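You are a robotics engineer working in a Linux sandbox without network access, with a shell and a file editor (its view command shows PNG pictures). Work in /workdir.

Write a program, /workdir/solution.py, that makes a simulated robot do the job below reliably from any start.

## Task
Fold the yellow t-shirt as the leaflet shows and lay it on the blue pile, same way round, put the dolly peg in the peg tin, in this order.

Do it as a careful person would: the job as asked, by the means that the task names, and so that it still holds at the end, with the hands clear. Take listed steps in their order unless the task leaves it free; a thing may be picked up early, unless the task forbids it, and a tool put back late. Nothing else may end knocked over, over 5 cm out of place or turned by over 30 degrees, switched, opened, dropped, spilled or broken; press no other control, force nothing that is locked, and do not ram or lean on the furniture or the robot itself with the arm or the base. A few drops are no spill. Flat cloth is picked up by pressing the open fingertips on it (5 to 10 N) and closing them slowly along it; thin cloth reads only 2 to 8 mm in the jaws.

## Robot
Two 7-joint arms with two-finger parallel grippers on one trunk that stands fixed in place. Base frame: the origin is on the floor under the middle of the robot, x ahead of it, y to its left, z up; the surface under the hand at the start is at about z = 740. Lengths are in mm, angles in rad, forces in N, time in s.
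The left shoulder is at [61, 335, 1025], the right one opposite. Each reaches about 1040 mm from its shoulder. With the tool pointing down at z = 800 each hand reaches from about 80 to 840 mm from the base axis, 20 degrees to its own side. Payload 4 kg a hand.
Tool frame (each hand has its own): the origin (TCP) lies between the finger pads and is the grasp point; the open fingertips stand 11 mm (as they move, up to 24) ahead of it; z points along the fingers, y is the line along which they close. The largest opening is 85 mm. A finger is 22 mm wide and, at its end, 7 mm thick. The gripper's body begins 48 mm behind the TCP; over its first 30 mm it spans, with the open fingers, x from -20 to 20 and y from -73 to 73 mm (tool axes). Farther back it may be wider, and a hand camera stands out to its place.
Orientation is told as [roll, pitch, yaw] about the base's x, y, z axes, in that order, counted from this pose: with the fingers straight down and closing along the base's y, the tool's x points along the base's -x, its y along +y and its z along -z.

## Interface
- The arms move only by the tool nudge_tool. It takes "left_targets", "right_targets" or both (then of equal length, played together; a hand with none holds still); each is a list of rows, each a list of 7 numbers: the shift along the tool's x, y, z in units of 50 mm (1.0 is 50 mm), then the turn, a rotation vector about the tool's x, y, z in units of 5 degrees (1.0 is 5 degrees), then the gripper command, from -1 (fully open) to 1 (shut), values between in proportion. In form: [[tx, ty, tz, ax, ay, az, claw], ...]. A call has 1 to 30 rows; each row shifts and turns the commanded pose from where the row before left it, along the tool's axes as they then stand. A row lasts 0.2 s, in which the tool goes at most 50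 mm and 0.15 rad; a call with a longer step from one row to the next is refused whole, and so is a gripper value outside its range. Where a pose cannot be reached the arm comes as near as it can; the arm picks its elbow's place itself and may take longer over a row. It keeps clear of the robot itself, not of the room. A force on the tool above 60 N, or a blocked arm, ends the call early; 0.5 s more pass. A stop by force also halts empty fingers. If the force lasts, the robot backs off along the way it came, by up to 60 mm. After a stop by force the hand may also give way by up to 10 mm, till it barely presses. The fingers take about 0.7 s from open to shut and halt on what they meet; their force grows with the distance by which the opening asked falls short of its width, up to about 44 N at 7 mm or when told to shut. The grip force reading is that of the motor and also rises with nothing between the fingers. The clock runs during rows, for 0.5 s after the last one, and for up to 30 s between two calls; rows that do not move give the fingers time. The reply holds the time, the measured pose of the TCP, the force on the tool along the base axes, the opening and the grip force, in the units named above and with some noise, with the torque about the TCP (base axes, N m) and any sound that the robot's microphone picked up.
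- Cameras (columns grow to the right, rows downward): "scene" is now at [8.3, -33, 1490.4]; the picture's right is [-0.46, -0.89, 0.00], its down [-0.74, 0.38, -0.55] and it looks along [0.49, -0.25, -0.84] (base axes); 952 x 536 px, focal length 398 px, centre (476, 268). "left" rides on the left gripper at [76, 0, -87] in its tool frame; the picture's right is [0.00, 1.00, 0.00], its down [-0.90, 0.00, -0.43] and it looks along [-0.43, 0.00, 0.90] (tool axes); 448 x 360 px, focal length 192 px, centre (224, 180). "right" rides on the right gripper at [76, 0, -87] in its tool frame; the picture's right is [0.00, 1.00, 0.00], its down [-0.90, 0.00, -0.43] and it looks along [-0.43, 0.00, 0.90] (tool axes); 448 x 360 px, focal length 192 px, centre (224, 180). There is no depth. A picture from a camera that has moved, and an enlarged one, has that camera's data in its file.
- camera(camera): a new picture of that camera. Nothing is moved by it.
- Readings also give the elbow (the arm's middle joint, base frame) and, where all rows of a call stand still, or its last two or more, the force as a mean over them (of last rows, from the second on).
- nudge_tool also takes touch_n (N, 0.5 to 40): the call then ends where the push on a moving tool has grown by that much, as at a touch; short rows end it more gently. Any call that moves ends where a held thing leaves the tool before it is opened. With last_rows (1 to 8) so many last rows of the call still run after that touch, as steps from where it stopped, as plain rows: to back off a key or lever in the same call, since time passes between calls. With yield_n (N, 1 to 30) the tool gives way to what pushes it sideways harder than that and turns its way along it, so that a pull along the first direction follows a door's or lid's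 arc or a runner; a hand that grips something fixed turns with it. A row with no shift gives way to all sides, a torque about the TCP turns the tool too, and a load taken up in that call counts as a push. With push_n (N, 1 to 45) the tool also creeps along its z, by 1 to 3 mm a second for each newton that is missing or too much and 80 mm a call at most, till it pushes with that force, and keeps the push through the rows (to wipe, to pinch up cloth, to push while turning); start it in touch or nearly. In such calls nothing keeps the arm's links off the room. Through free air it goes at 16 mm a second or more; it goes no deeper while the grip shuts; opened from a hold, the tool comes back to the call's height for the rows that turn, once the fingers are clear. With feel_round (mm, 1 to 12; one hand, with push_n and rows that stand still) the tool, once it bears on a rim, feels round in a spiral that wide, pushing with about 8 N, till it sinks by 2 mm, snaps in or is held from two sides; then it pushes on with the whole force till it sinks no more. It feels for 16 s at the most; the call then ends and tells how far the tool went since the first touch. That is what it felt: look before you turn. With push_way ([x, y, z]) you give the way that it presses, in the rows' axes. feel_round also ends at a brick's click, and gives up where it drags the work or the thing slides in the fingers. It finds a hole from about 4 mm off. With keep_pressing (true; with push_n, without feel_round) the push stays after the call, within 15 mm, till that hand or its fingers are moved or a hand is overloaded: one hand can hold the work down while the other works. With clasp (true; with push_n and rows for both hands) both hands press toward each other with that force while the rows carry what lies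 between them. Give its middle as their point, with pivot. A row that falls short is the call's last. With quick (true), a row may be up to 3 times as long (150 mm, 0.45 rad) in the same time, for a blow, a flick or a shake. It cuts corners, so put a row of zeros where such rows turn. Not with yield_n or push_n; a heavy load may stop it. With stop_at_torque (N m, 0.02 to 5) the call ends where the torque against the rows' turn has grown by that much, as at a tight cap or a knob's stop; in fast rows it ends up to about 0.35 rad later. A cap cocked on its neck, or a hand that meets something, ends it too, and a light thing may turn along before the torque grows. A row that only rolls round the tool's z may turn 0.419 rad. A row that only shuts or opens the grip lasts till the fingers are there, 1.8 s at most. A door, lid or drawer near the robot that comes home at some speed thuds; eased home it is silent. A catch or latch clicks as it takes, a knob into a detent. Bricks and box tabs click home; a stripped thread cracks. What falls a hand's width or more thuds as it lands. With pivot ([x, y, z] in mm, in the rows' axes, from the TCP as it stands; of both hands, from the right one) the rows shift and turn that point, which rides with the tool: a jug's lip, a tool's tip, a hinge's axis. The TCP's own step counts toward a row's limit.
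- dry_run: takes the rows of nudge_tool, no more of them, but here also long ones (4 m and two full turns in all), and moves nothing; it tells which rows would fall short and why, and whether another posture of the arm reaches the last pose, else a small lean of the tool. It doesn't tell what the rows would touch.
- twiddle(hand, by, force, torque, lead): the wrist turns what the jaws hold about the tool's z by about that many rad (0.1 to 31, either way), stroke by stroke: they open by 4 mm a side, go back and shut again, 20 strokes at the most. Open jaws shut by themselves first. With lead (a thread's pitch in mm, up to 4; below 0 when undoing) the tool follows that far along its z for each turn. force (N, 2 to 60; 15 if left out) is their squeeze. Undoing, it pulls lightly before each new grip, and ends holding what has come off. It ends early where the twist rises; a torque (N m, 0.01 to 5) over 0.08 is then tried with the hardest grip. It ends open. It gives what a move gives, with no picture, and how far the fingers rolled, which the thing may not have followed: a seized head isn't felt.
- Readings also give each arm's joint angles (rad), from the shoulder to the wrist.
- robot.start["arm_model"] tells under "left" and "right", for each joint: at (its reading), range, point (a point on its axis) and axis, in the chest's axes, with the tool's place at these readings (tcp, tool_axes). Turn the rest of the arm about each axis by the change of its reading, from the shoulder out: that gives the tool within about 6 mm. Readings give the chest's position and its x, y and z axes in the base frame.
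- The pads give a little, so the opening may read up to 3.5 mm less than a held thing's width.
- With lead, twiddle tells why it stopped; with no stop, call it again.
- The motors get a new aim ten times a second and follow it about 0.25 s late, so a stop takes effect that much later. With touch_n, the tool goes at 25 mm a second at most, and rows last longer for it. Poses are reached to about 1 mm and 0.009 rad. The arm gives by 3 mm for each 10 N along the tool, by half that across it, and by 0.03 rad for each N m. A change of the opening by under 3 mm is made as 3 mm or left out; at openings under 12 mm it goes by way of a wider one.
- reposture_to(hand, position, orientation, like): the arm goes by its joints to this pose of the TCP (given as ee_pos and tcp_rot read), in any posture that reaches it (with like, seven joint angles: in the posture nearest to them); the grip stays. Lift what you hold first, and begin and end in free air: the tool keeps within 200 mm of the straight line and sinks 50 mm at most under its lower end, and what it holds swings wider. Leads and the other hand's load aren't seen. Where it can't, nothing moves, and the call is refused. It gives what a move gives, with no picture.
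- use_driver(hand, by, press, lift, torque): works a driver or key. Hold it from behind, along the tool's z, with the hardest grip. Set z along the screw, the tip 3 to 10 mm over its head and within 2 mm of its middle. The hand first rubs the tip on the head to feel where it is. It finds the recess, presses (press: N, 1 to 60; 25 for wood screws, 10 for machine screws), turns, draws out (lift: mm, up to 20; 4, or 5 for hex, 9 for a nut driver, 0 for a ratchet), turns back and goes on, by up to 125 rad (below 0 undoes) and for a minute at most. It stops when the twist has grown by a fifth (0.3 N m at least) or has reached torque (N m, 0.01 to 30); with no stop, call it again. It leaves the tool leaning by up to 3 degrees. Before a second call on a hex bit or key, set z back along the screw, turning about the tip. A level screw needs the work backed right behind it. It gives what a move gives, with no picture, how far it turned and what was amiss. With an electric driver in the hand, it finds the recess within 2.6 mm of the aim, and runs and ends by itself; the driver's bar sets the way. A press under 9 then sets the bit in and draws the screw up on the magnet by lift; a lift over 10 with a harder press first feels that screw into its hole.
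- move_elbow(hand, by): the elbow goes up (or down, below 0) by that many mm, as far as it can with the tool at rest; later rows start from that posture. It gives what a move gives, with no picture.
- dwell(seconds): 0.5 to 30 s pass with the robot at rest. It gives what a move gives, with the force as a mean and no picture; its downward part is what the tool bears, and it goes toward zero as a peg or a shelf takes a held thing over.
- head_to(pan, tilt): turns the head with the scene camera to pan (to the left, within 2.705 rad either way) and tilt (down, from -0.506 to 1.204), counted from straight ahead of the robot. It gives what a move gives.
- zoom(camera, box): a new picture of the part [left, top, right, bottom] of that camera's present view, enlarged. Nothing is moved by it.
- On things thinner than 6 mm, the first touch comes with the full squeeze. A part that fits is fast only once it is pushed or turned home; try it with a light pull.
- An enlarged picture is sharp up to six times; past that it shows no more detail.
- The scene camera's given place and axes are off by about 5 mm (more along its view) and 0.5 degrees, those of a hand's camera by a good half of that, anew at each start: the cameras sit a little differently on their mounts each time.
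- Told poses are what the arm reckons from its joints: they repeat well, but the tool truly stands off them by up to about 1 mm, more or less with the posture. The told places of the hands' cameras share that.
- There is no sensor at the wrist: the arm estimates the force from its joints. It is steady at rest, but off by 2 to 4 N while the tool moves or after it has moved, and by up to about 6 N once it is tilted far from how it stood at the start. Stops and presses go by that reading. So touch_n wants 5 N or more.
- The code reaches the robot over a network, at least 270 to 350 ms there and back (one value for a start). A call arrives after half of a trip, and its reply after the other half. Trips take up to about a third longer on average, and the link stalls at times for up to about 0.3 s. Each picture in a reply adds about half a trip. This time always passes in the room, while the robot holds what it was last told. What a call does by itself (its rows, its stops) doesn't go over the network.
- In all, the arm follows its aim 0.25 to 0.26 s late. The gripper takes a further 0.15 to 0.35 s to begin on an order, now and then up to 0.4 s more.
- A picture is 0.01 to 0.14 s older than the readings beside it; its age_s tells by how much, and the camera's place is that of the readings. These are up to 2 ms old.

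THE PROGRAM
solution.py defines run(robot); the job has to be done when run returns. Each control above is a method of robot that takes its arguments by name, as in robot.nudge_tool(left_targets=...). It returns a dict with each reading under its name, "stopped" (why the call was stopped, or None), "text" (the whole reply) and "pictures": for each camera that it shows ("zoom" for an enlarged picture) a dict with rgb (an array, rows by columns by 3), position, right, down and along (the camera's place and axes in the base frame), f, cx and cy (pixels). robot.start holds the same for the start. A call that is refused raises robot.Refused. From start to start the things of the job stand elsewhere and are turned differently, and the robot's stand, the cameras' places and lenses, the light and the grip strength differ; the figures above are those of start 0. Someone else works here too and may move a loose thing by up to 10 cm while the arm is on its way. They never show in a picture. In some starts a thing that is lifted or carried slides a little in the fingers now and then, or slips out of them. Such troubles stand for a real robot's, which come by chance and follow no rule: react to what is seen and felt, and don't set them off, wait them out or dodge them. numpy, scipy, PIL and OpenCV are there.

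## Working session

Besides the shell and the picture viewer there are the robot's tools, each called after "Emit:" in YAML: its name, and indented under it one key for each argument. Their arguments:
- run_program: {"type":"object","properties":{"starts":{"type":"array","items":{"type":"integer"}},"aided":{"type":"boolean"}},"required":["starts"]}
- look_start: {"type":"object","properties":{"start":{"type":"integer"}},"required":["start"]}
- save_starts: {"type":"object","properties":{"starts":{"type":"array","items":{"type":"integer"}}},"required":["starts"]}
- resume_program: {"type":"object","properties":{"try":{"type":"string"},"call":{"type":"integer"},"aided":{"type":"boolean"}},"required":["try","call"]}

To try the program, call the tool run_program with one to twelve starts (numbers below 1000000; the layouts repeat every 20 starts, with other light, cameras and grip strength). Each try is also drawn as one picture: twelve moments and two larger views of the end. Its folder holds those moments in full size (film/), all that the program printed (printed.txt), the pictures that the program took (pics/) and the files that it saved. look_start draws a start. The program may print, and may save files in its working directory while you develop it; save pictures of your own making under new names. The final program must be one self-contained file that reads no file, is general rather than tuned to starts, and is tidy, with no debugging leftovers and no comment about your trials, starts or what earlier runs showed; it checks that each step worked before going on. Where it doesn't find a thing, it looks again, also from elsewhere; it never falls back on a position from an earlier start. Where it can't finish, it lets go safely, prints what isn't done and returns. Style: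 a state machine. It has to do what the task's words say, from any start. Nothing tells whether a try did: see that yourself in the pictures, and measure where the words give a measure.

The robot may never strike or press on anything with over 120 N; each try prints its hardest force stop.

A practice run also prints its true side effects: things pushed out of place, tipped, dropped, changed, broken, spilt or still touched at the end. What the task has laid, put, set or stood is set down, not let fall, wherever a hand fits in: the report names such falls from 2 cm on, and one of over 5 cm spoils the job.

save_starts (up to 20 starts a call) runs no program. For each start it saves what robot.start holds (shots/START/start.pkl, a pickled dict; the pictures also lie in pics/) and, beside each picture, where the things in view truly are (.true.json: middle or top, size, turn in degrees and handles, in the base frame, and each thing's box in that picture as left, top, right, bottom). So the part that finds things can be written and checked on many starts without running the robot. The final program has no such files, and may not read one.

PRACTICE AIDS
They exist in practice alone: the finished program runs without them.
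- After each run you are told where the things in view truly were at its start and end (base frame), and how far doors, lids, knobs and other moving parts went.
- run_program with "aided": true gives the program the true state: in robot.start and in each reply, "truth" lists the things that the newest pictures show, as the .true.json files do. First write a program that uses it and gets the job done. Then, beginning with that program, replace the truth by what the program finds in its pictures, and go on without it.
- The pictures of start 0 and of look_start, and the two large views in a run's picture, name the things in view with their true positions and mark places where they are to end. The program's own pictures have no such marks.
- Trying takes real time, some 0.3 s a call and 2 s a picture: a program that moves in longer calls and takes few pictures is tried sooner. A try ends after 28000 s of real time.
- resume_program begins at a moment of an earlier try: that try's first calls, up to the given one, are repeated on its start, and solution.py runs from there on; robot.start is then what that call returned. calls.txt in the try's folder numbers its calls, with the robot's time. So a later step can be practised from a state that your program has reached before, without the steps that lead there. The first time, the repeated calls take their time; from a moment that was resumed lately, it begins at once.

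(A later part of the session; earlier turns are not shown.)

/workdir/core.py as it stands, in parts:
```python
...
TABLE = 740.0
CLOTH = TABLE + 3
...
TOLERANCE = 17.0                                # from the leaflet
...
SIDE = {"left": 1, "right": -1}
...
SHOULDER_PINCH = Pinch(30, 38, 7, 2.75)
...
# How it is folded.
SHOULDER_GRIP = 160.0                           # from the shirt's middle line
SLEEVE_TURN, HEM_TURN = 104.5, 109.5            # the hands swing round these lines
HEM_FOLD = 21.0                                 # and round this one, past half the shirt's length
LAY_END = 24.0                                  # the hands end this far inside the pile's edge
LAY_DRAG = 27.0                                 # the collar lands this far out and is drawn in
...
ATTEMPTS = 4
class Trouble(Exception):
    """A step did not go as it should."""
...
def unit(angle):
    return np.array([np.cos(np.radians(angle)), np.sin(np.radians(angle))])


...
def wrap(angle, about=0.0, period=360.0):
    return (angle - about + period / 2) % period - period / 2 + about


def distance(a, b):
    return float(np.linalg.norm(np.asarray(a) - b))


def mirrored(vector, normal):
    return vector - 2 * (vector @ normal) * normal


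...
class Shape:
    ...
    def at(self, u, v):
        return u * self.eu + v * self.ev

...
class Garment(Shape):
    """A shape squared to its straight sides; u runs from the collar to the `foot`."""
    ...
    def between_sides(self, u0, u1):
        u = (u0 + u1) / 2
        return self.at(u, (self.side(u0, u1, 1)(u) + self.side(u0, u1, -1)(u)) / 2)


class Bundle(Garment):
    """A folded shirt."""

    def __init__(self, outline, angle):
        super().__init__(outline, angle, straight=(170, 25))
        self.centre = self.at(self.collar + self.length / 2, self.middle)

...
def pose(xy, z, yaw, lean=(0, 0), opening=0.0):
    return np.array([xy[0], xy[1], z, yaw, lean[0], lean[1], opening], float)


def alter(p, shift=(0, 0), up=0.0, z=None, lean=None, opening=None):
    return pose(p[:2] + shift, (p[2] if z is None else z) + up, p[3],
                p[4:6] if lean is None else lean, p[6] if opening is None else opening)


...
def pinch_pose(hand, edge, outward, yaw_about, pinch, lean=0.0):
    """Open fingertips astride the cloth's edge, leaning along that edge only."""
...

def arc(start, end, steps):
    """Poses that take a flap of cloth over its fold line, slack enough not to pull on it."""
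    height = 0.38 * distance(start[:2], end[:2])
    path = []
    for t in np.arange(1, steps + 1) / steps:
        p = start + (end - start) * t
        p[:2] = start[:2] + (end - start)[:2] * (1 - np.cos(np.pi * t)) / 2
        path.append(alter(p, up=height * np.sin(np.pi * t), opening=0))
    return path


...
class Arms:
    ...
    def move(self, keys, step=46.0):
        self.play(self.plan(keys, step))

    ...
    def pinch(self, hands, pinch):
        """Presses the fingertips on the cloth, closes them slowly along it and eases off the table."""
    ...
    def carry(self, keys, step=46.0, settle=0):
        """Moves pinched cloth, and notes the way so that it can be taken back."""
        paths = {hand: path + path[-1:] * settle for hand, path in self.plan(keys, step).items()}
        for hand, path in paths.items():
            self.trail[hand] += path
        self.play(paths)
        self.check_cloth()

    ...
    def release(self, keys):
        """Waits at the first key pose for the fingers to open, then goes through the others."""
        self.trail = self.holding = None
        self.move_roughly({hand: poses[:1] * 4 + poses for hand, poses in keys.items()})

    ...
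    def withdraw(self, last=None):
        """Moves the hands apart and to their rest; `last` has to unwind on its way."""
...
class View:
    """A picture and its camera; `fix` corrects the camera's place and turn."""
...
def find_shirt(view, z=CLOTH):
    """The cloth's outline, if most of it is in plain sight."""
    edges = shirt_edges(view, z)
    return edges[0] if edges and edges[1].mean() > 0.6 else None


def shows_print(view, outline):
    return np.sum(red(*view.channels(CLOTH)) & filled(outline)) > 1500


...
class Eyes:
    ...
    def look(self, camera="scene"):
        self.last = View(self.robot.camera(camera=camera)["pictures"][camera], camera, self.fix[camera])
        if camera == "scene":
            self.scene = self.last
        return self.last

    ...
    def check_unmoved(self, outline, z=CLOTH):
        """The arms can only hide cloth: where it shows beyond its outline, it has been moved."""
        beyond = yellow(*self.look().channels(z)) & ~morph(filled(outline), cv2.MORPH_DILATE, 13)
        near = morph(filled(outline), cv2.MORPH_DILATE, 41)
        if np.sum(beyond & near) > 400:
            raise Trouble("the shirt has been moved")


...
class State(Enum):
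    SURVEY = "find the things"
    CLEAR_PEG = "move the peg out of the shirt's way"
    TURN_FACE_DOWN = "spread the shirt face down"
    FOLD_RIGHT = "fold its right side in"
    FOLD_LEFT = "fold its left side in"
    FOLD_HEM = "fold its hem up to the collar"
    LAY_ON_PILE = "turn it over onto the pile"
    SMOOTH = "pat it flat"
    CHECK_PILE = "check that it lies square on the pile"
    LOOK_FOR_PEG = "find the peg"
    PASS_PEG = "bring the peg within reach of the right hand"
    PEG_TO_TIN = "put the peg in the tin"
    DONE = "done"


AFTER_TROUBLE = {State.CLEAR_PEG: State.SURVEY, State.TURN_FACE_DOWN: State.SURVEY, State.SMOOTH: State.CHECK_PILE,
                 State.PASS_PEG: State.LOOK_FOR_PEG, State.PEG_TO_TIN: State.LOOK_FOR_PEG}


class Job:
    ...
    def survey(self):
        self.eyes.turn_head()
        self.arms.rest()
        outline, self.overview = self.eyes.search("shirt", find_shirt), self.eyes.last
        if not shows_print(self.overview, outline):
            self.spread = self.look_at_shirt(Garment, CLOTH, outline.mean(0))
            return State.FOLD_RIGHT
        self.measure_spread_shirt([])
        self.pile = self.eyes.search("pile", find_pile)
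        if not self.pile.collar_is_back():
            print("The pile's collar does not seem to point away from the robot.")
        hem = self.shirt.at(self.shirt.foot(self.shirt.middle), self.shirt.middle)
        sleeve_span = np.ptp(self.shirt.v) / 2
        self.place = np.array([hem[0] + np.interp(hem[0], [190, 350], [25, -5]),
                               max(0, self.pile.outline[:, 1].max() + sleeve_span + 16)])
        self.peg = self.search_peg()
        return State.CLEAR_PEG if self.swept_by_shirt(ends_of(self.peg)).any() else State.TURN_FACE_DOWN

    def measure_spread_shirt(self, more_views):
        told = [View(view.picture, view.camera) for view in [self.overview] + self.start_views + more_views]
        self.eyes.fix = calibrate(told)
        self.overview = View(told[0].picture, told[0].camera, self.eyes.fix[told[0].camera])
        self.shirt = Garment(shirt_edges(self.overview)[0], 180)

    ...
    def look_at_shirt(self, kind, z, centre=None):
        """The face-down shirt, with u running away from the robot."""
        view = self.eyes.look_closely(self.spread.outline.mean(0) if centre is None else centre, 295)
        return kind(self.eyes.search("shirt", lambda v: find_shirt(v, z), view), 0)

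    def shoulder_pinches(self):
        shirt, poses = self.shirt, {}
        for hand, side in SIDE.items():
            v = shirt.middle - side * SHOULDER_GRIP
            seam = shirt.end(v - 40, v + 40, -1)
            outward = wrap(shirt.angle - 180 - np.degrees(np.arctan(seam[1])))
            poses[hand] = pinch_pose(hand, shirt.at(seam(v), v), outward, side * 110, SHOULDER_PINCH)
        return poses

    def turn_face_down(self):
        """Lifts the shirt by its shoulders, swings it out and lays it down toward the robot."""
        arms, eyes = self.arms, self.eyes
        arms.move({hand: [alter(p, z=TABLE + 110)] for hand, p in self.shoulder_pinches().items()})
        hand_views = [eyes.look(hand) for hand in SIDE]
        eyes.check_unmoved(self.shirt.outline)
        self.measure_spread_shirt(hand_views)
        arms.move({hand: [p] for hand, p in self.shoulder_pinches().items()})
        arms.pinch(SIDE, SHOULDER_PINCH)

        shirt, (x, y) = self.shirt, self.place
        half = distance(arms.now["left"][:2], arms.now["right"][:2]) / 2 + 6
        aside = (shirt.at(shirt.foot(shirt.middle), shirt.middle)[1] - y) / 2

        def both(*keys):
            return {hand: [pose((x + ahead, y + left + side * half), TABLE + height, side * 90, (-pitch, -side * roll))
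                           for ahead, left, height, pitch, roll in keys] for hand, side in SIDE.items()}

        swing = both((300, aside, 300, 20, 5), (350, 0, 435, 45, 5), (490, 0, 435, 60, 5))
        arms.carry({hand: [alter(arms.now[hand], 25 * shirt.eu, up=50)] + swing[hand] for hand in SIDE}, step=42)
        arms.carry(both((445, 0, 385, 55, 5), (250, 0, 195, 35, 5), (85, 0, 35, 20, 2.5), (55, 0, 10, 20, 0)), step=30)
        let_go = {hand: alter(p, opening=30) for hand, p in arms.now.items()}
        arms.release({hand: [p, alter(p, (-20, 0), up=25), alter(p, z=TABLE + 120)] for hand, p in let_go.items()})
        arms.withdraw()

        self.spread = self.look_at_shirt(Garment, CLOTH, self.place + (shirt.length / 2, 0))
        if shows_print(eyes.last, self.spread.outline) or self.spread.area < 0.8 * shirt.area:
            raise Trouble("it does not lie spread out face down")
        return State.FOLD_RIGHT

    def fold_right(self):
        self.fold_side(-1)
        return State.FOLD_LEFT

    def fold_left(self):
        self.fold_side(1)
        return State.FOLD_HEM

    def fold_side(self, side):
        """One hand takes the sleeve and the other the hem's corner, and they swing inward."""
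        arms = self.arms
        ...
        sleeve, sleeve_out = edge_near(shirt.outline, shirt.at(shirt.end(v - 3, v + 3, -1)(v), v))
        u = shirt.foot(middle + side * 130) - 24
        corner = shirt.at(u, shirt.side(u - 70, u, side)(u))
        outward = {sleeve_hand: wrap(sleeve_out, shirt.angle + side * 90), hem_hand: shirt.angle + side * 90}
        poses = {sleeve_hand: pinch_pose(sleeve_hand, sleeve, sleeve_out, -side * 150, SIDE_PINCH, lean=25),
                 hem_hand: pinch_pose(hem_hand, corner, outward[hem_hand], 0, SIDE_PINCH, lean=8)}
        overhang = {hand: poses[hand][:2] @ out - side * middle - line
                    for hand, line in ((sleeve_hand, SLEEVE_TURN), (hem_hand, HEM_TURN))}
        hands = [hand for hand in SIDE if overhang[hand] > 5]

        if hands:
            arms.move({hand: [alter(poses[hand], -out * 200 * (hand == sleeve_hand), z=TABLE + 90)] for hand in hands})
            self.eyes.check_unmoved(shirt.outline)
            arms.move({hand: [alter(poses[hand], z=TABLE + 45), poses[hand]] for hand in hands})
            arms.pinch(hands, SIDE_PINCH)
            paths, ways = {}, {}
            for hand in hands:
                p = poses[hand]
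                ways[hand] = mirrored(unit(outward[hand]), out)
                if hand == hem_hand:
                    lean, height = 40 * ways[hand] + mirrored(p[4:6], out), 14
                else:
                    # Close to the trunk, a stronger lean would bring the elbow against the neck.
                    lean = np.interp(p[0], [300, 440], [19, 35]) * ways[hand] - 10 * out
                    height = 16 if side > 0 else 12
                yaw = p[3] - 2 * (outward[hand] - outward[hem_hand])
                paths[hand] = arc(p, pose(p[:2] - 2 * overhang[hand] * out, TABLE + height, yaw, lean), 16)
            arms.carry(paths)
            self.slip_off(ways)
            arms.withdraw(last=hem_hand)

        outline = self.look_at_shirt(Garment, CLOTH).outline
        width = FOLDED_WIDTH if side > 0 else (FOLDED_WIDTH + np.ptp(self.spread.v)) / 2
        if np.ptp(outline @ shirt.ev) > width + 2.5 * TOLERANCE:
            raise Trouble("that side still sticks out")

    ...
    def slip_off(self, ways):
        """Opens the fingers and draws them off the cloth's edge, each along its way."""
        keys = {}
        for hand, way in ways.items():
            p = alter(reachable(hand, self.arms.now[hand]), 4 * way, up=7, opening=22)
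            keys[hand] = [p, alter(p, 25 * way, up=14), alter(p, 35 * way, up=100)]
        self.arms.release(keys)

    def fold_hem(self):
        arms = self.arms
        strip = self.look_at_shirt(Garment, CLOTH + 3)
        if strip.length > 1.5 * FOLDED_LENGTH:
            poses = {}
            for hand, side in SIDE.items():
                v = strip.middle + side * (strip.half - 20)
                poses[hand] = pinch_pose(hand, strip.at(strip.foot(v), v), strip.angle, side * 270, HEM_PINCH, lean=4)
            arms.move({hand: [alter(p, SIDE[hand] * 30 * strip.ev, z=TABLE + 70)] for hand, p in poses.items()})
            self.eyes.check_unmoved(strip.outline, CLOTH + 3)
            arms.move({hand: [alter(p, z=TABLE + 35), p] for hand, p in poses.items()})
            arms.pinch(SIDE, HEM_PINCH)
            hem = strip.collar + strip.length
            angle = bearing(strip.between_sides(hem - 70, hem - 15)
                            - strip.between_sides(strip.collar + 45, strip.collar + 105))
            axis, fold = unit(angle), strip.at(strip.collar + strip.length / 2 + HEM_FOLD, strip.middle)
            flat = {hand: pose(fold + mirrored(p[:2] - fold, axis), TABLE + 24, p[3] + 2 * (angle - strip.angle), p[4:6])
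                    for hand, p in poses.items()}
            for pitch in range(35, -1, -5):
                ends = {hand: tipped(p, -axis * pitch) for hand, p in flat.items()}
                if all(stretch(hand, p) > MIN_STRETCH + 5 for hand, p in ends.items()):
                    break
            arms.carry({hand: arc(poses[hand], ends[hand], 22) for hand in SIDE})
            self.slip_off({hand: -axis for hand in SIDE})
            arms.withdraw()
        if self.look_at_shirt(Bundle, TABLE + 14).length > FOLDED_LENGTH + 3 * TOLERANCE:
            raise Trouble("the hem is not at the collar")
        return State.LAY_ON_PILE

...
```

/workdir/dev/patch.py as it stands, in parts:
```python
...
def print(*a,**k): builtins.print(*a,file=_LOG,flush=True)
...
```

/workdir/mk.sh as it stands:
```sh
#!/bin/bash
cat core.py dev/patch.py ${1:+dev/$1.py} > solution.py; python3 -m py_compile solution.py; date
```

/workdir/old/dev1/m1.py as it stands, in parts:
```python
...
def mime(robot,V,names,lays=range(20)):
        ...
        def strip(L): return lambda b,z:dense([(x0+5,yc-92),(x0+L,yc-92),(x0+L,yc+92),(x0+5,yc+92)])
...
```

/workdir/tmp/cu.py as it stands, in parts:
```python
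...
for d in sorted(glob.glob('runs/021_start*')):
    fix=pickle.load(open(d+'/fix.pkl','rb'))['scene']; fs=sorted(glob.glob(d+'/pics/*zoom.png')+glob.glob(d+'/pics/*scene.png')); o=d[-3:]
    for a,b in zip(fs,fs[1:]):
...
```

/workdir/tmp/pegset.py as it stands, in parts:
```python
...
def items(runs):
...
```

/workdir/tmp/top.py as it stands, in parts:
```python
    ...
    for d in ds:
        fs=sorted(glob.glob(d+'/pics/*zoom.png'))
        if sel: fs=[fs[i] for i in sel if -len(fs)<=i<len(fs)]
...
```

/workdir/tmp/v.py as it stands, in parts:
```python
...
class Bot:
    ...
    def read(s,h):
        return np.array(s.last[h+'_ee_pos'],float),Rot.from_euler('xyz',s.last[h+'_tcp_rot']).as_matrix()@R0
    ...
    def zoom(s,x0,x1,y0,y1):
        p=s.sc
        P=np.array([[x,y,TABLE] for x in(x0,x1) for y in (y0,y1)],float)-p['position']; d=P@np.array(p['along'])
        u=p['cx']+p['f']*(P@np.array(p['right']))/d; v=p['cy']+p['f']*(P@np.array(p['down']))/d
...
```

Emit:
resume_program:
  try: "027_start6313"
  call: 45
  aided: true

```text
start 6313: the program ran to its end; ended at 114 s after 24 calls; force stops 0; side effects: picker tee is still touched; picture: runs/053_start6313/film.png
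truly, at the start (base frame, mm): yellow t-shirt middle [440.0, 64.0, 742.0], its own corners (two of the hem, then the upper outer ends) [[195.0, 209.0, 742.0], [224.0, -122.0, 742.0], [576.0, -178.0, 743.0], [532.0, 325.0, 743.0]], the middle of its top edge [642.0, 81.0, 742.0], 100% lying open; dolly peg middle [304.0, 363.0, 748.0], turned 109.0 degrees; peg tin top [565.0, -350.0, 744.0], turned -90.0 degrees; folded blue t-shirt middle [366.0, -313.0, 771.0], turned -74.0 degrees; folded blue t-shirt middle [364.0, -304.0, 750.0], turned -77.0 degrees; leaflet middle [819.0, 61.0, 873.0], turned -89.0 degrees; peg tin middle [565.0, -350.0, 757.0], turned -90.0 degrees
truly, at the end (base frame, mm): yellow t-shirt middle [422.0, 96.0, 746.0], its own corners (two of the hem, then the upper outer ends) [[658.0, 215.0, 743.0], [645.0, 0.0, 755.0], [324.0, 85.0, 752.0], [340.0, 276.0, 741.0]], the middle of its top edge [231.0, 76.0, 742.0], 70% lying open; peg tin top [565.0, -350.0, 744.0], turned -90.0 degrees; leaflet middle [819.0, 61.0, 873.0], turned -89.0 degrees; peg tin middle [565.0, -350.0, 757.0], turned -90.0 degrees; folded blue t-shirt middle [364.0, -304.0, 750.0], turned -77.0 degrees; folded blue t-shirt middle [366.0, -313.0, 771.0], turned -74.0 degrees
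```

```bash
cd /workdir && cat runs/053_start6313/log.txt | grep -v "dolly peg" | sed 's/.*own_corners/own/' | uniq | cut -c1-200; python3 - <<'E'
import glob,cv2,numpy as np
fs=sorted(glob.glob('runs/053_start6313/pics/*.png'))
rows=[]
for k in('zoom','left'):
    g=[f for f in fs if k in f][-5:]
    rows.append(np.hstack([cv2.resize(cv2.imread(f) if k=='zoom' else cv2.imread(f)[90:290,100:348],(380,305)) for f in g]))
cv2.imwrite('tmp/a.png',np.vstack(rows))
E
```

```text
left [ 304.2 -143.6  753.2  115.9  -10.6   22.3    0. ] 2.8 [2.2, -0.4, 0.5]
right [631.  -82.3 746.7   0.5  -8.1   0.1   0. ] 3.2 [1.3, 0.9, -2.0]
own': [[658.0, 218.0, 742.0], [645.0, -83.0, 745.0], [309.0, -163.0, 755.0], [339.0, 276.0, 741.0]], 'lies_open': 0.95, 'neck': [232.0, 74.0, 742.0]}
own': [[658.0, 218.0, 742.0], [645.0, -83.0, 745.0], [309.0, -162.0, 755.0], [339.0, 276.0, 741.0]], 'lies_open': 0.95, 'neck': [232.0, 74.0, 742.0]}
carry t=100.4 real=143 
    l [ 304.8 -111.4  807.4  146.7  -12.    21.5    0. ] tip[ 304.6 -111.9  806.1] F[1.7, -0.5, 0.2] w2.8 g18.3 j[1.21, 0.54, 0.2, 2.11, -1.0, 0.13, 0.49] 
    r [631.1 -70.  766.7   0.5  -8.1  10.1   0. ] tip[631.1 -69.9 766.7] F[0.7, -0.8, -2.8] w2.8 g39.9 j[0.38, 1.01, -0.35, 1.14, 0.59, 1.07, 2.28]
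own': [[658.0, 216.0, 742.0], [645.0, -71.0, 765.0], [319.0, -126.0, 807.0], [340.0, 276.0, 741.0]], 'lies_open': 0.9, 'neck': [231.0, 75.0, 742.0]}
own': [[658.0, 216.0, 742.0], [645.0, -71.0, 765.0], [319.0, -126.0, 808.0], [340.0, 276.0, 741.0]], 'lies_open': 0.9, 'neck': [231.0, 75.0, 742.0]}
carry t=104.1 real=177 
    l [306.1 -33.8 833.1 177.4 -13.3  20.6   0. ] tip[306.  -33.6 833.6] F[1.0, -0.1, 0.5] w2.8 g19.0 j[1.17, 0.38, 0.26, 2.29, -1.2, 0.13, 0.27] 
    r [631.3 -40.2 779.4   0.4  -8.1  20.    0. ] tip[631.6 -40.3 779.4] F[-1.4, -1.3, -3.0] w2.8 g39.5 j[0.56, 1.12, -0.28, 0.88, 0.63, 1.34, 2.25]
own': [[658.0, 215.0, 742.0], [645.0, -42.0, 778.0], [326.0, -38.0, 832.0], [340.0, 276.0, 741.0]], 'lies_open': 0.78, 'neck': [231.0, 75.0, 742.0]}
carry t=108.2 real=219 
    l [307.4  43.8 809.8 208.2 -13.3  18.3   0. ] tip[307.5  43.8 810.1] F[1.8, -0.4, -0.6] w2.8 g18.4 j[1.08, 0.38, 0.34, 2.47, -2.0, 0.21, 0.69] 
    r [631.5 -10.4 773.3   0.4  -9.5  28.7   0. ] tip[630.9 -10.6 773.2] F[-0.2, -1.6, -3.2] w2.8 g39.6 j[0.7, 1.29, -0.21, 0.56, 0.67, 1.57, 2.28]
own': [[659.0, 215.0, 743.0], [644.0, -12.0, 773.0], [327.0, 47.0, 806.0], [340.0, 276.0, 741.0]], 'lies_open': 0.71, 'neck': [231.0, 76.0, 742.0]}
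own': [[659.0, 215.0, 743.0], [645.0, -12.0, 773.0], [327.0, 47.0, 806.0], [340.0, 276.0, 741.0]], 'lies_open': 0.71, 'neck': [231.0, 76.0, 742.0]}
carry t=112.1 real=269 
    l [307.9  76.  752.  239.   -9.9  13.1   0. ] tip[308.8  76.1 752.9] F[3.1, -0.5, 3.5] w2.8 g18.6 j[0.98, 0.56, 0.31, 2.46, -2.15, 0.26, 0.37] 
    r [631.6   2.  754.    0.3 -14.9  32.8   0. ] tip[631.5   1.9 754.3] F[-1.4, 1.1, -2.3] w2.8 g39.8 j[0.77, 1.34, -0.15, 0.55, 0.72, 1.55, 2.19]
own': [[658.0, 215.0, 743.0], [645.0, 0.0, 755.0], [324.0, 85.0, 752.0], [340.0, 276.0, 741.0]], 'lies_open': 0.7, 'neck': [231.0, 76.0, 742.0]}
```

View /workdir/tmp/a.png

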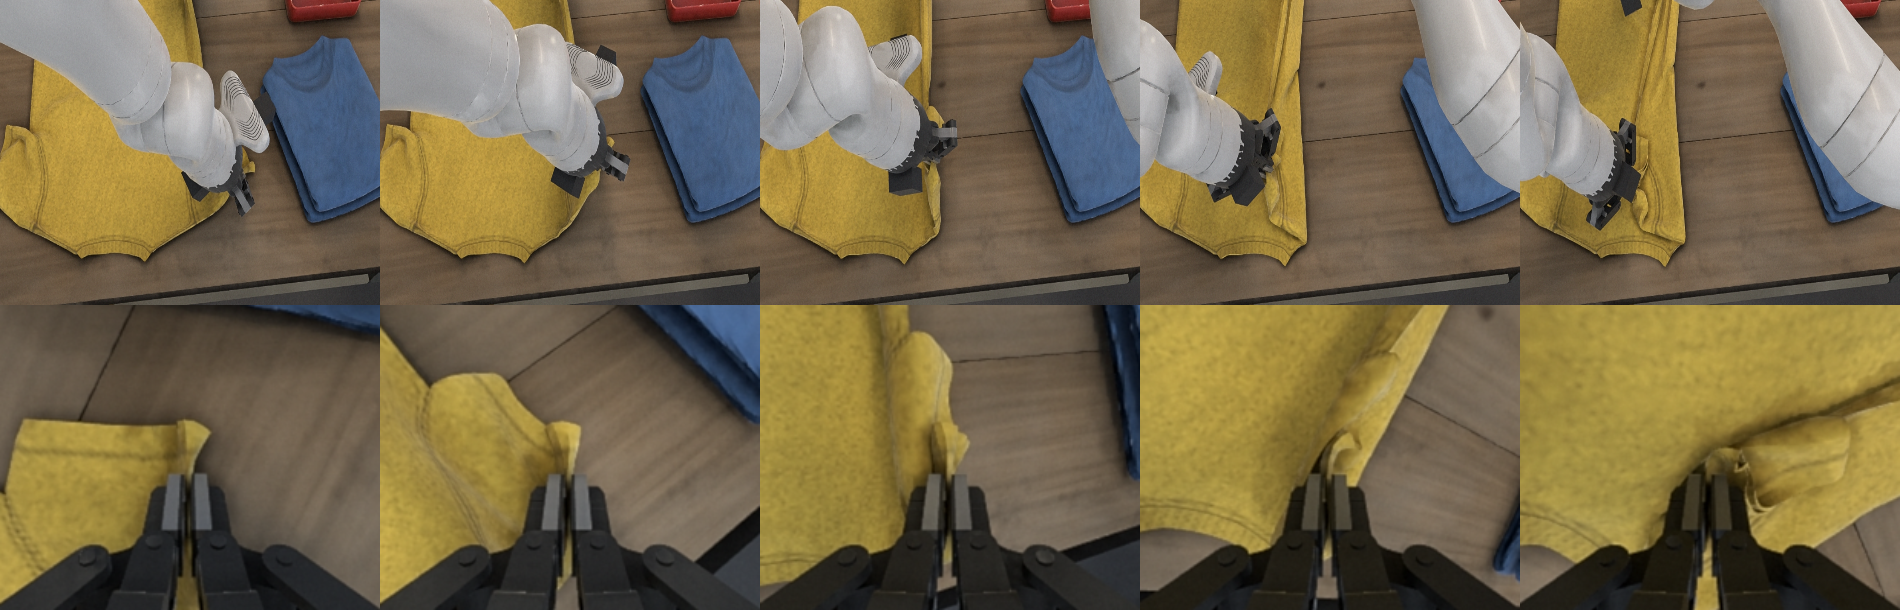

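```bash
cd /workdir && cat tmp/mime.py; cat tmp/ev.py; cat tmp/st.py
```

```text
# kinematic dry run of the whole job on ideal shapes
import sys,os,runpy,json,numpy as np
sys.path.insert(0,'/workdir/tmp'); os.environ['OMP_NUM_THREADS']='1'
from kin import Fake
from multiprocessing import Pool
os.chdir('/workdir/tmp')
def dense(P):
    P=np.array(P,float); return np.concatenate([np.linspace(a,c,int(np.linalg.norm(a-c))+1,endpoint=False) for a,c in zip(P,np.roll(P,-1,0))])
H=[(0,163),(258,163),(247,203),(340,255),(406,140),(443,55),(432,0)]; H=np.array(H+[(u,-v) for u,v in H[-2::-1]],float)
def one(k):
    G=runpy.run_path('/workdir/solution.py')['run'].__globals__; out=[]; G['print']=lambda *a,**kw:out.append(' '.join(map(str,a))) if str(a[0]).startswith(('Could','Not','While','NOREP','Trace','   TEXT','PLAN')) else None
    G.update(eval(sys.argv[1]) if len(sys.argv)>1 else {})
    f=Fake(k); T=f.start['truth']; unit=G['unit']; Box=G['Box']; job=G['Job'](f); E=job.eyes
    g=lambda n:[t for t in T if t['name']==n and 'centre' in t]
    sh=g('yellow t-shirt')[0]; o=np.mean(sh['own_corners'][:2],0)[:2]; a=G['bearing'](np.array(sh['neck'][:2])-o)
    up=dense([o+u*unit(a)+v*unit(a+90) for u,v in H]); pl=max(g('folded blue t-shirt'),key=lambda t:t['centre'][2]); c=np.array(pl['centre'][:2]); pa=pl['yaw']+90
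    pile=G['Bundle'](dense([c+u*unit(pa)+v*unit(pa+90) for u,v in((-115,-87),(85,-87),(103,-55),(92,0),(103,55),(85,87),(-115,87))]),180)
    W=dict(peg=Box(np.array(g('dolly peg')[0]['centre'][:2]),g('dolly peg')[0]['yaw'],92,16),stage=0); tin=Box(np.array(g('peg tin')[0]['centre'][:2]),90,137,75)
    def search(name,find,first=None):
        if name=='free place': return find(None)
        return {'shirt':up,'pile':pile,'folded shirt':pile,'peg':W['peg'],'tin':tin}[name]
    E.search=search; E.look=lambda *a:None; E.check_unmoved=lambda *a:None
    G.update(find_free_spot=lambda v,w,b=None:w+(0,20),find_pile=lambda v:pile,find_tin=lambda v:tin,find_peg=lambda v,p:W['peg'],shows_print=lambda *a:W['stage']==0,find_shirt_on_pile=lambda v:pile)
    def meas(v): job.shirt=G['Garment'](up,180)
    job.measure_spread_shirt=meas; job.holds_peg=lambda:True
    rel=job.arms.release
    def release(keys): W['stage']+=1; rel(keys)
    job.arms.release=release
    sp=job.set_peg_down
    def setp(floor): W['peg']=Box(job.arms.now[job.arms.holding][:2],90,92,16); return sp(floor)
    job.set_peg_down=setp
    pl0=job.plan_laying
    def plan(*a):
        r=pl0(*a); out.append('pitch %d,%d roll %d/%d'%(r[0][1][2],r[0][-1][2],*r[1].values())); return r
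    job.plan_laying=plan
    def las(kind,z,centre=None):
        P=np.c_[443-H[:,0],H[:,1]]; s=W['stage']
        if s>=2: P[:,1]=np.maximum(P[:,1],-91)
        if s>=3: P[:,1]=np.minimum(P[:,1],91)
        if s>=4: P[:,0]=np.minimum(P[:,0],224)
        return kind(dense(P+job.place),0)
    job.look_at_shirt=las
    job.run()
    tight=sorted((v[0],t) for t,v in f.gaps.items())[:2]
    return '%2d t%d %s %s j6 %.1f/%.1f jmax %.2f %s'%(k,f.s['time'],''.join(s.name[0]+s.name[-1].lower() for s,n in job.visits.items() if 'PEG' in s.name for _ in range(n)),tight,*f.j6.values(),f.j7,[x[-260:] for x in out[:3]])
if __name__=='__main__':
    with Pool(os.cpu_count()) as p:
        for s in p.map(one,range(20),1): print(s.replace("'",''))
# events and final fit of a run
import sys,glob,re,json,numpy as np
for d in sorted(glob.glob(f'runs/{sys.argv[1]}_start*')):
    k=int(d.split('start')[1]); t=open(d+'/log.txt').read()
    pl=max([x for x in json.load(open(f'shots/{k%20}/pics/000_scene.true.json'))['things'] if x['name']=='folded blue t-shirt'],key=lambda x:x['centre'][2])
    S=re.findall(r'^SHAPE a (\S+) mid \S+ w (\S+) len (\S+) area \S+ \| L (\S+) (\S+) R (\S+) (\S+)',t,re.M); s='%d'%k
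    st=[x for x in S if float(x[1])<240 and float(x[2])>330]; bu=[x for x in S if float(x[2])<330]
    if S: s+=' flat %s,%s'%S[0][1:3]
    if st: s+=' strip L%s,%s R%s,%s'%st[-1][3:]
    if bu: s+=' bun %sx%s'%bu[-1][1:3]
    m=re.findall(r"TRUTH (\{'name': 'yellow.*)",t)
    if m:
        T=eval(m[-1]); c=np.array(pl['centre'][:2]); a=np.radians(pl['yaw']+90); R=np.array([[np.cos(a),-np.sin(a)],[np.sin(a),np.cos(a)]])
        C=(np.array(T['corners'])[:,:2]-c)@R; C=C[np.argsort(np.arctan2(C[:,1],C[:,0]))]; n=(np.array(T['neck'][:2])-c)@R
        s+=' | '+' '.join('%d,%d'%tuple(x) for x in C)+' neck %d,%d top %d'%(*n,T['top_z'])
    print(s,*re.findall(r'^VARIANT (\{.+\})',t,re.M))
    ev=[l[:170] for l in t.split('\n') if l.startswith(('Could','Not ','While','NOREP','SEARCH','The pile')) or 'Error' in l]
    seen=[]
    for e in ev:
        if e not in seen: seen.append(e); print('      ',ev.count(e),'x',e)
import sys,glob,re,numpy as np
A=[]
for run in sys.argv[1:]:
  for d in sorted(glob.glob(f'runs/{run}_start*')):
    t=open(d+'/log.txt').read()
    S=np.array(re.findall(r'^SHAPE a (\S+) mid (\S+) w (\S+) len (\S+) area \S+ \| L (\S+) (\S+) R (\S+) (\S+)',t,re.M),float)
    flat=[s for s in S if s[2]>300]; one=[s for s in S if 220<s[2]<290]; st=[s for s in S if s[2]<220 and s[3]>330]; bu=[s for s in S if s[3]<330]
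    if not(flat and one and st and bu): continue
    f,o,s,b=flat[-1],one[-1],st[-1],bu[-1]
    W={}
    for nm in('fold_right','fold_left'):
        m=re.findall(r'^pinch<fold_side<%s .*\n    l \[(.*?)\] .* w(\S+) .*\n    r \[(.*?)\] .* w(\S+) '%nm,t,re.M)
        W[nm]=(float(m[-1][1]),float(m[-1][3]),float(m[-1][0 if nm=='fold_left' else 2].split()[0]))
    row=[f[2],f[3],o[6],o[7],s[4]+s[6]-o[6],s[5]+s[7]-o[7],b[2],b[3],*W['fold_right'],*W['fold_left']]; A.append(row)
    print(d[5:].replace('_start',' '),'flat %.0f %.0f  R %.0f %.0f  L %.0f %.0f  bun %.0f %.0f   pinchR sl %.1f hem %.1f x%.0f  pinchL hem %.1f sl %.1f x%.0f'%tuple(row))
A=np.array(A); np.set_printoptions(precision=1,suppress=True,linewidth=160); print(A.mean(0)); print(A.std(0))
```

```bash
cd /workdir && cat > tmp/lo.py <<'E'
import sys,glob,json,cv2,numpy as np
sys.path.insert(0,'/workdir')
from core import *
def load(f):
    p=json.load(open(f[:-4]+'.json')); p['rgb']=cv2.imread(f)[...,::-1].copy(); return p
def outside(shirt,model):
    u=model.u-model.foot(model.middle); v=model.v-model.middle
    P=shirt.at((shirt.foot(shirt.middle)+u)[:,None],(shirt.middle+v)[:,None])
    d=np.array([-cv2.pointPolygonTest(shirt.outline.astype('f4'),tuple(map(float,p)),True) for p in P])
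    return d[u>-150].max(), d[(u<=-150)&(abs(v)>170)].max(), d[(u<=-150)&(abs(v)<=170)].max()
for run in sys.argv[1:]:
  for d in sorted(glob.glob(f'runs/{run}_start*')):
    z=sorted(glob.glob(d+'/pics/*zoom.png')); k=int(d.split('start')[1])
    if not z: continue
    m=Garment(find_shirt(View(load(f'shots/{k%20}/pics/000_scene.png'),'scene')),180) if 0 else None
    s0=[f for f in sorted(glob.glob(d+'/pics/*scene.png'))]
    try: model=Garment(find_shirt(View(load(s0[1]),'scene')),180); assert model.area>140000 and model.length>420 and int(run[:3].replace('?','9').replace('[','9'))<28
    except Exception as e: model=last
    last=model
    s=Garment(find_shirt(View(load(z[0]),'scene')),0)
    print(d[5:],'model len %.0f half %.0f span %.0f | len %.0f ang %.1f reach %.0f %.0f'%(model.length,model.half,np.ptp(model.v)/2,s.length,s.angle,s.v.max()-s.middle,s.middle-s.v.min()),'hem %.0f sleeve %.0f collar %.0f'%outside(s,model))
E
python3 tmp/lo.py 025 026 027 '04?' 2>&1 | tail -50
```

```text
025_start160 model len 455 half 168 span 261 | len 445 ang -1.5 reach 256 253 hem 8 sleeve 13 collar 16
025_start162 model len 448 half 167 span 258 | len 439 ang -0.6 reach 256 251 hem 4 sleeve 20 collar 21
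025_start164 model len 451 half 167 span 259 | len 434 ang 0.9 reach 252 251 hem 6 sleeve 11 collar 20
025_start166 model len 444 half 166 span 256 | len 425 ang 1.2 reach 250 252 hem 9 sleeve 13 collar 21
025_start167 model len 448 half 167 span 258 | len 432 ang 1.7 reach 248 242 hem 12 sleeve 31 collar 21
025_start170 model len 451 half 168 span 260 | len 432 ang 2.2 reach 256 255 hem 11 sleeve 12 collar 22
025_start171 model len 448 half 168 span 258 | len 444 ang -0.8 reach 256 257 hem 5 sleeve 14 collar 17
025_start173 model len 447 half 166 span 257 | len 428 ang 1.8 reach 255 252 hem 3 sleeve 17 collar 19
025_start174 model len 446 half 166 span 256 | len 435 ang -0.8 reach 254 255 hem 3 sleeve 16 collar 19
025_start176 model len 450 half 167 span 259 | len 437 ang -1.8 reach 255 257 hem 7 sleeve 18 collar 19
025_start177 model len 447 half 166 span 257 | len 425 ang 1.8 reach 254 255 hem 7 sleeve 13 collar 25
025_start178 model len 452 half 168 span 260 | len 440 ang -0.2 reach 257 257 hem 10 sleeve 11 collar 18
026_start180 model len 452 half 168 span 260 | len 444 ang -0.5 reach 258 255 hem 3 sleeve 16 collar 18
026_start182 model len 450 half 167 span 259 | len 434 ang -0.5 reach 254 258 hem 10 sleeve 11 collar 19
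026_start183 model len 451 half 167 span 259 | len 443 ang -0.9 reach 258 255 hem 4 sleeve 14 collar 16
026_start185 model len 451 half 167 span 259 | len 430 ang -0.6 reach 254 256 hem 11 sleeve 18 collar 28
026_start187 model len 449 half 168 span 259 | len 441 ang 0.8 reach 257 258 hem 5 sleeve 12 collar 15
026_start189 model len 447 half 166 span 257 | len 431 ang 0.7 reach 250 251 hem 9 sleeve 15 collar 19
026_start192 model len 442 half 165 span 255 | len 420 ang 2.4 reach 252 252 hem 6 sleeve 12 collar 24
026_start194 model len 445 half 165 span 256 | len 429 ang -2.0 reach 247 253 hem 7 sleeve 17 collar 21
026_start195 model len 449 half 167 span 258 | len 436 ang -2.4 reach 254 253 hem 6 sleeve 16 collar 19
026_start196 model len 449 half 166 span 257 | len 431 ang 0.7 reach 252 257 hem 9 sleeve 14 collar 20
026_start198 model len 447 half 166 span 257 | len 428 ang 1.2 reach 250 253 hem 6 sleeve 16 collar 21
026_start199 model len 446 half 166 span 257 | len 429 ang 0.7 reach 248 254 hem 11 sleeve 15 collar 23
027_start10315 model len 449 half 166 span 257 | len 436 ang -0.8 reach 252 253 hem 5 sleeve 15 collar 18
027_start11307 model len 452 half 168 span 259 | len 443 ang 0.9 reach 256 256 hem 5 sleeve 14 collar 18
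027_start1304 model len 446 half 166 span 257 | len 437 ang -0.6 reach 256 252 hem 4 sleeve 13 collar 16
027_start2306 model len 456 half 169 span 262 | len 441 ang -0.1 reach 258 257 hem 3 sleeve 18 collar 20
027_start301 model len 449 half 167 span 258 | len 435 ang 0.5 reach 252 251 hem 24 sleeve 18 collar 21
027_start3308 model len 452 half 168 span 261 | len 440 ang 1.5 reach 257 257 hem 5 sleeve 13 collar 17
027_start4310 model len 449 half 166 span 258 | len 432 ang 1.6 reach 253 254 hem 8 sleeve 14 collar 18
027_start5311 model len 447 half 166 span 257 | len 432 ang -0.0 reach 255 252 hem 4 sleeve 15 collar 20
027_start6313 model len 454 half 168 span 259 | len 441 ang -0.2 reach 220 252 hem 5 sleeve 42 collar 22
027_start7317 model len 451 half 168 span 260 | len 430 ang -1.3 reach 252 252 hem 15 sleeve 17 collar 23
027_start8303 model len 460 half 168 span 261 | len 434 ang 4.4 reach 261 247 hem 39 sleeve 23 collar 30
027_start9314 model len 446 half 167 span 258 | len 440 ang -0.5 reach 254 252 hem 4 sleeve 12 collar 17
040_start8303 model len 446 half 167 span 258 | len 433 ang -0.3 reach 254 256 hem 4 sleeve 12 collar 15
041_start301 model len 446 half 167 span 258 | len 427 ang -1.8 reach 254 254 hem 8 sleeve 13 collar 23
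042_start7317 model len 446 half 167 span 258 | len 426 ang -1.4 reach 251 256 hem 8 sleeve 15 collar 21
043_start6313 model len 446 half 167 span 258 | len 447 ang 0.6 reach 213 256 hem 3 sleeve 46 collar 7
044_start8303 model len 446 half 167 span 258 | len 433 ang 2.6 reach 262 254 hem 22 sleeve 8 collar 15
045_start301 model len 446 half 167 span 258 | len 436 ang -0.8 reach 253 252 hem 15 sleeve 14 collar 16
046_start7317 model len 446 half 167 span 258 | len 445 ang -2.2 reach 254 258 hem 7 sleeve 10 collar 16
047_start6313 model len 446 half 167 span 258 | len 442 ang -0.0 reach 224 256 hem 6 sleeve 34 collar 10
048_start8303 model len 446 half 167 span 258 | len 432 ang 0.3 reach 254 254 hem 4 sleeve 10 collar 15
049_start301 model len 446 half 167 span 258 | len 432 ang -1.3 reach 251 258 hem 10 sleeve 12 collar 22
```

```bash
cd /workdir && python3 - <<'E'
s=open('core.py').read()
def rep(a,b):
    global s
    assert s.count(a)==1,(s.count(a),a); s=s.replace(a,b)
rep('''        return self.at(u, (self.side(u0, u1, 1)(u) + self.side(u0, u1, -1)(u)) / 2)
''','''        return self.at(u, (self.side(u0, u1, 1)(u) + self.side(u0, u1, -1)(u)) / 2)

    def covers(self, model):
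        """Whether it fills the model's outline, laid hem on hem: then nothing is tucked under."""
        rise = model.foot(model.middle) - model.u
        points = self.at(self.foot(self.middle) - rise[:, None], self.middle + model.v[:, None] - model.middle)
        inside = [cv2.pointPolygonTest(self.outline.astype("f4"), point, True) for point in points.tolist()]
        return np.all(inside > -(TOLERANCE + 0.035 * rise))
''')
rep('''SHOULDER_GRIP = 160.0                           # from the shirt's middle line
''','''SHOULDER_GRIP = 160.0                           # from the shirt's middle line
SHOULDER_SLACK = 6.0                            # a taut shirt hangs with its hem curled
SLEEVE_SLACK = 8.0                              # the sleeve winds round the fingers as they turn
''')
rep('''    TURN_FACE_DOWN = "spread the shirt face down"
''','''    TURN_FACE_DOWN = "turn the shirt face down"
    SPREAD_OUT = "spread it out"
''')
rep('''AFTER_TROUBLE = {State.CLEAR_PEG: State.SURVEY, State.TURN_FACE_DOWN: State.SURVEY, State.SMOOTH: State.CHECK_PILE,
                 State.PASS_PEG: State.LOOK_FOR_PEG, State.PEG_TO_TIN: State.LOOK_FOR_PEG}
''','''AFTER_TROUBLE = {State.CLEAR_PEG: State.SURVEY, State.TURN_FACE_DOWN: State.SURVEY, State.SMOOTH: State.CHECK_PILE,
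                 State.PASS_PEG: State.LOOK_FOR_PEG, State.PEG_TO_TIN: State.LOOK_FOR_PEG}
''')
rep('''        if not shows_print(self.overview, outline):
            self.spread = self.look_at_shirt(Garment, CLOTH, outline.mean(0))
            return State.FOLD_RIGHT
''','''        if self.visits[State.TURN_FACE_DOWN] and not shows_print(self.overview, outline):
            return State.SPREAD_OUT
''')
a=s.index('    def shoulder_pinches(self):'); b=s.index('    def fold_right(self):')
s=s[:a]+'''    def turn_face_down(self):
        arms, eyes = self.arms, self.eyes
        arms.move({hand: [alter(p, z=TABLE + 110)] for hand, p in shoulder_pinches(self.shirt).items()})
        hand_views = [eyes.look(hand) for hand in SIDE]
        eyes.check_unmoved(self.shirt.outline)
        self.measure_spread_shirt(hand_views)
        self.swing_and_lay(self.shirt)
        return State.SPREAD_OUT

    def spread_out(self):
        """Lays the shirt out anew while a corner or a sleeve is tucked under."""
        shirt = self.spread = self.look_at_shirt(Garment, CLOTH, self.place + (self.shirt.length / 2, 0))
        if shows_print(self.eyes.last, shirt.outline):
            return State.SURVEY
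        last_chance = self.visits[State.SPREAD_OUT] == ATTEMPTS
        if shirt.covers(self.shirt) or last_chance and shirt.area > 0.9 * self.shirt.area:
            return State.FOLD_RIGHT
        if last_chance:
            raise Trouble("it stays crumpled")
        self.arms.move({hand: [alter(p, z=TABLE + 110)] for hand, p in shoulder_pinches(shirt).items()})
        self.eyes.check_unmoved(shirt.outline)
        self.swing_and_lay(shirt)
        return State.SPREAD_OUT

    def swing_and_lay(self, shirt):
        """Lifts the shirt by its shoulders, swings it out and lays it down toward the robot."""
        arms, (x, y) = self.arms, self.place
        arms.move({hand: [p] for hand, p in shoulder_pinches(shirt).items()})
        arms.pinch(SIDE, SHOULDER_PINCH)
        half = distance(arms.now["left"][:2], arms.now["right"][:2]) / 2 - SHOULDER_SLACK
        aside = (shirt.at(shirt.foot(shirt.middle), shirt.middle)[1] - y) / 2

        def both(*keys):
            return {hand: [pose((x + ahead, y + left + side * half), TABLE + height, side * 90, (-pitch, -side * roll))
                           for ahead, left, height, pitch, roll in keys] for hand, side in SIDE.items()}

        swing = both((300, aside, 300, 20, 5), (350, 0, 435, 45, 5), (490, 0, 435, 60, 5))
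        arms.carry({hand: [alter(arms.now[hand], 25 * shirt.eu, up=50)] + swing[hand] for hand in SIDE}, step=42)
        arms.carry(both((445, 0, 385, 55, 5), (250, 0, 195, 35, 5), (85, 0, 35, 20, 2.5), (55, 0, 10, 20, 0)), step=30)
        let_go = {hand: alter(p, opening=30) for hand, p in arms.now.items()}
        arms.release({hand: [p, alter(p, (-20, 0), up=25), alter(p, z=TABLE + 120)] for hand, p in let_go.items()})
        arms.withdraw()

'''+s[b:]
rep('''def arc(start, end, steps):''','''def shoulder_pinches(shirt):
    poses = {}
    for hand, side in SIDE.items():
        v = shirt.middle + side * np.sign(shirt.ev[1]) * SHOULDER_GRIP
        seam = shirt.end(v - 40, v + 40, -1)
        outward = wrap(shirt.angle - 180 - np.degrees(np.arctan(seam[1])))
        poses[hand] = pinch_pose(hand, shirt.at(seam(v), v), outward, side * 110, SHOULDER_PINCH)
    return poses


def arc(start, end, steps):''')
rep('''        hands = [hand for hand in SIDE if overhang[hand] > 5]
''','''        hands = [hand for hand in (sleeve_hand, hem_hand) if overhang[hand] > 5]
''')
rep('''                ways[hand] = mirrored(unit(outward[hand]), out)
                if hand == hem_hand:''','''                ways[hand] = mirrored(unit(outward[hand]), out)
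                end = p[:2] - 2 * overhang[hand] * out
                if hand == hem_hand:''')
rep('''                    height = 16 if side > 0 else 12
''','''                    height = 16 if side > 0 else 12
                    end += SLEEVE_SLACK * (shirt.eu + 0.4 * out)
''')
rep('''arc(p, pose(p[:2] - 2 * overhang[hand] * out, TABLE + height, yaw, lean), 16)''','''arc(p, pose(end, TABLE + height, yaw, lean), 16)''')
rep('''            self.slip_off(ways)
            arms.withdraw(last=hem_hand)''','''            for hand in hands:      # the hem stays held, so that the sleeve cannot draw the flap along
                self.slip_off({hand: ways[hand]})
            arms.withdraw(last=hem_hand)''')
rep('''            flat = {hand: pose(fold + mirrored(p[:2] - fold, axis), TABLE + 24, p[3] + 2 * (angle - strip.angle), p[4:6])
''','''            turn = 2 * (angle - strip.angle)
            flat = {hand: pose(fold + mirrored(p[:2] - fold, axis), TABLE + 24, p[3] + turn, p[4:6])
''')
open('core.py','w').write(s)
m=open('tmp/mime.py').read()
m=m.replace("def release(keys): W['stage']+=1; rel(keys)","""def release(keys):
        rel(keys)
        if job.visits[G['State'].FOLD_RIGHT]==0: W['stage']=1
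        else: W['stage']+=1 if len(keys)==2 else 0.5
    G['Garment'].covers=lambda s,m: job.visits[G['State'].SPREAD_OUT]>1""")
open('tmp/mime.py','w').write(m)
E
awk 'length>120' core.py; ./mk.sh; time python3 tmp/mime.py
```

```text
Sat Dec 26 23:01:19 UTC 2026
 0 t320 CgLgLgLgPgPn [(60, carry<swing_and_lay<spread_out), (60, move_roughly<release<_rel)] j6 -0.9/-0.9 jmax 2.87 [pitch 20,10 roll 40/15]
 1 t290 LgLgLgPgPn [(71, carry<fold_hem), (71, fold_hem)] j6 -0.8/-0.8 jmax 2.83 [pitch 15,10 roll 35/15]
 2 t321 CgLgLgLgPgPn [(71, carry<fold_hem), (71, fold_hem)] j6 -0.7/-0.7 jmax 2.75 [pitch 15,0 roll 30/20]
 3 t293 LgLgLgPgPn [(84, carry<fold_side<fold_left), (84, carry<fold_side<fold_right)] j6 -1.0/-0.9 jmax 2.74 [pitch 40,10 roll 45/15]
 4 t320 CgLgLgLgPgPn [(71, carry<fold_hem), (71, fold_hem)] j6 -0.7/-0.7 jmax 2.63 [pitch 20,10 roll 40/25]
 5 t320 CgLgLgLgPgPn [(51, carry<swing_and_lay<spread_out), (51, move_roughly<release<_rel)] j6 -0.9/-0.9 jmax 2.68 [pitch 40,10 roll 35/15]
 6 t320 CgLgLgLgPgPn [(67, carry<fold_side<fold_left), (71, carry<fold_hem)] j6 -0.5/-0.5 jmax 2.74 [pitch 15,-10 roll 20/25]
 7 t290 LgLgLgPgPn [(84, carry<swing_and_lay<spread_out), (84, move_roughly<release<_rel)] j6 -0.9/-0.8 jmax 2.70 [pitch 15,10 roll 25/30]
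 8 t289 LgLgLgPgPn [(71, carry<fold_hem), (71, fold_hem)] j6 -0.7/-0.7 jmax 2.65 [pitch 15,10 roll 25/25]
 9 t320 CgLgLgLgPgPn [(71, carry<fold_hem), (71, fold_hem)] j6 -0.8/-0.8 jmax 2.61 [pitch 30,10 roll 30/15]
10 t290 LgLgLgPgPn [(91, carry<fold_side<fold_left), (93, carry<lay_on_pile)] j6 -0.9/-0.9 jmax 2.77 [pitch 15,10 roll 30/15]
11 t319 CgLgLgLgPgPn [(90, carry<swing_and_lay<spread_out), (90, move_roughly<release<_rel)] j6 -0.9/-0.9 jmax 2.71 [pitch 15,10 roll 35/15]
12 t289 LgLgLgPgPn [(63, carry<lay_on_pile), (63, move_roughly<release<_rel)] j6 -0.7/-0.6 jmax 2.73 [pitch 15,10 roll 20/30]
13 t319 CgLgLgLgPgPn [(71, carry<fold_hem), (71, fold_hem)] j6 -0.5/-0.5 jmax 2.67 [pitch 15,10 roll 20/20]
14 t323 CgLgLgLgPgPn [(76, carry<swing_and_lay<spread_out), (76, move_roughly<release<_rel)] j6 -0.9/-0.9 jmax 2.71 [pitch 50,10 roll 50/15]
15 t290 LgLgLgPgPn [(39, move_roughly<release<_rel), (45, carry<lay_on_pile)] j6 -0.6/-0.6 jmax 2.77 [pitch 15,10 roll 20/15]
16 t290 LgLgLgPgPn [(71, carry<fold_hem), (71, fold_hem)] j6 -0.8/-0.7 jmax 2.59 [pitch 30,10 roll 40/15]
17 t289 LgLgLgPgPn [(71, carry<fold_hem), (71, fold_hem)] j6 -0.7/-0.6 jmax 2.70 [pitch 15,10 roll 30/25]
18 t289 LgLgLgPgPn [(41, carry<swing_and_lay<spread_out), (41, move_roughly<release<_rel)] j6 -0.8/-0.8 jmax 2.63 [pitch 15,10 roll 25/20]
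19 t290 LgLgLgPgPn [(71, carry<fold_hem), (71, fold_hem)] j6 -0.8/-0.8 jmax 2.62 [pitch 15,10 roll 35/15]
real	0m26.325s
user	0m51.385s
sys	0m0.427s
```

```bash
cd /workdir && cat > dev/e1.py <<'E'
FORCE=False
_cov=Garment.covers; _n=[0]
def _c(s,m):
    ok=bool(_cov(s,m)); _n[0]+=1; print('COVERS',ok)
    return ok and not (FORCE and _n[0]==1)
Garment.covers=_c
VARIANTS={k:dict(FORCE=True) for k in (17,18,5,3,14)}
E
./mk.sh e1; cp core.py old/core_054.py
```

```text
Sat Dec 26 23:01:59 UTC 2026
```

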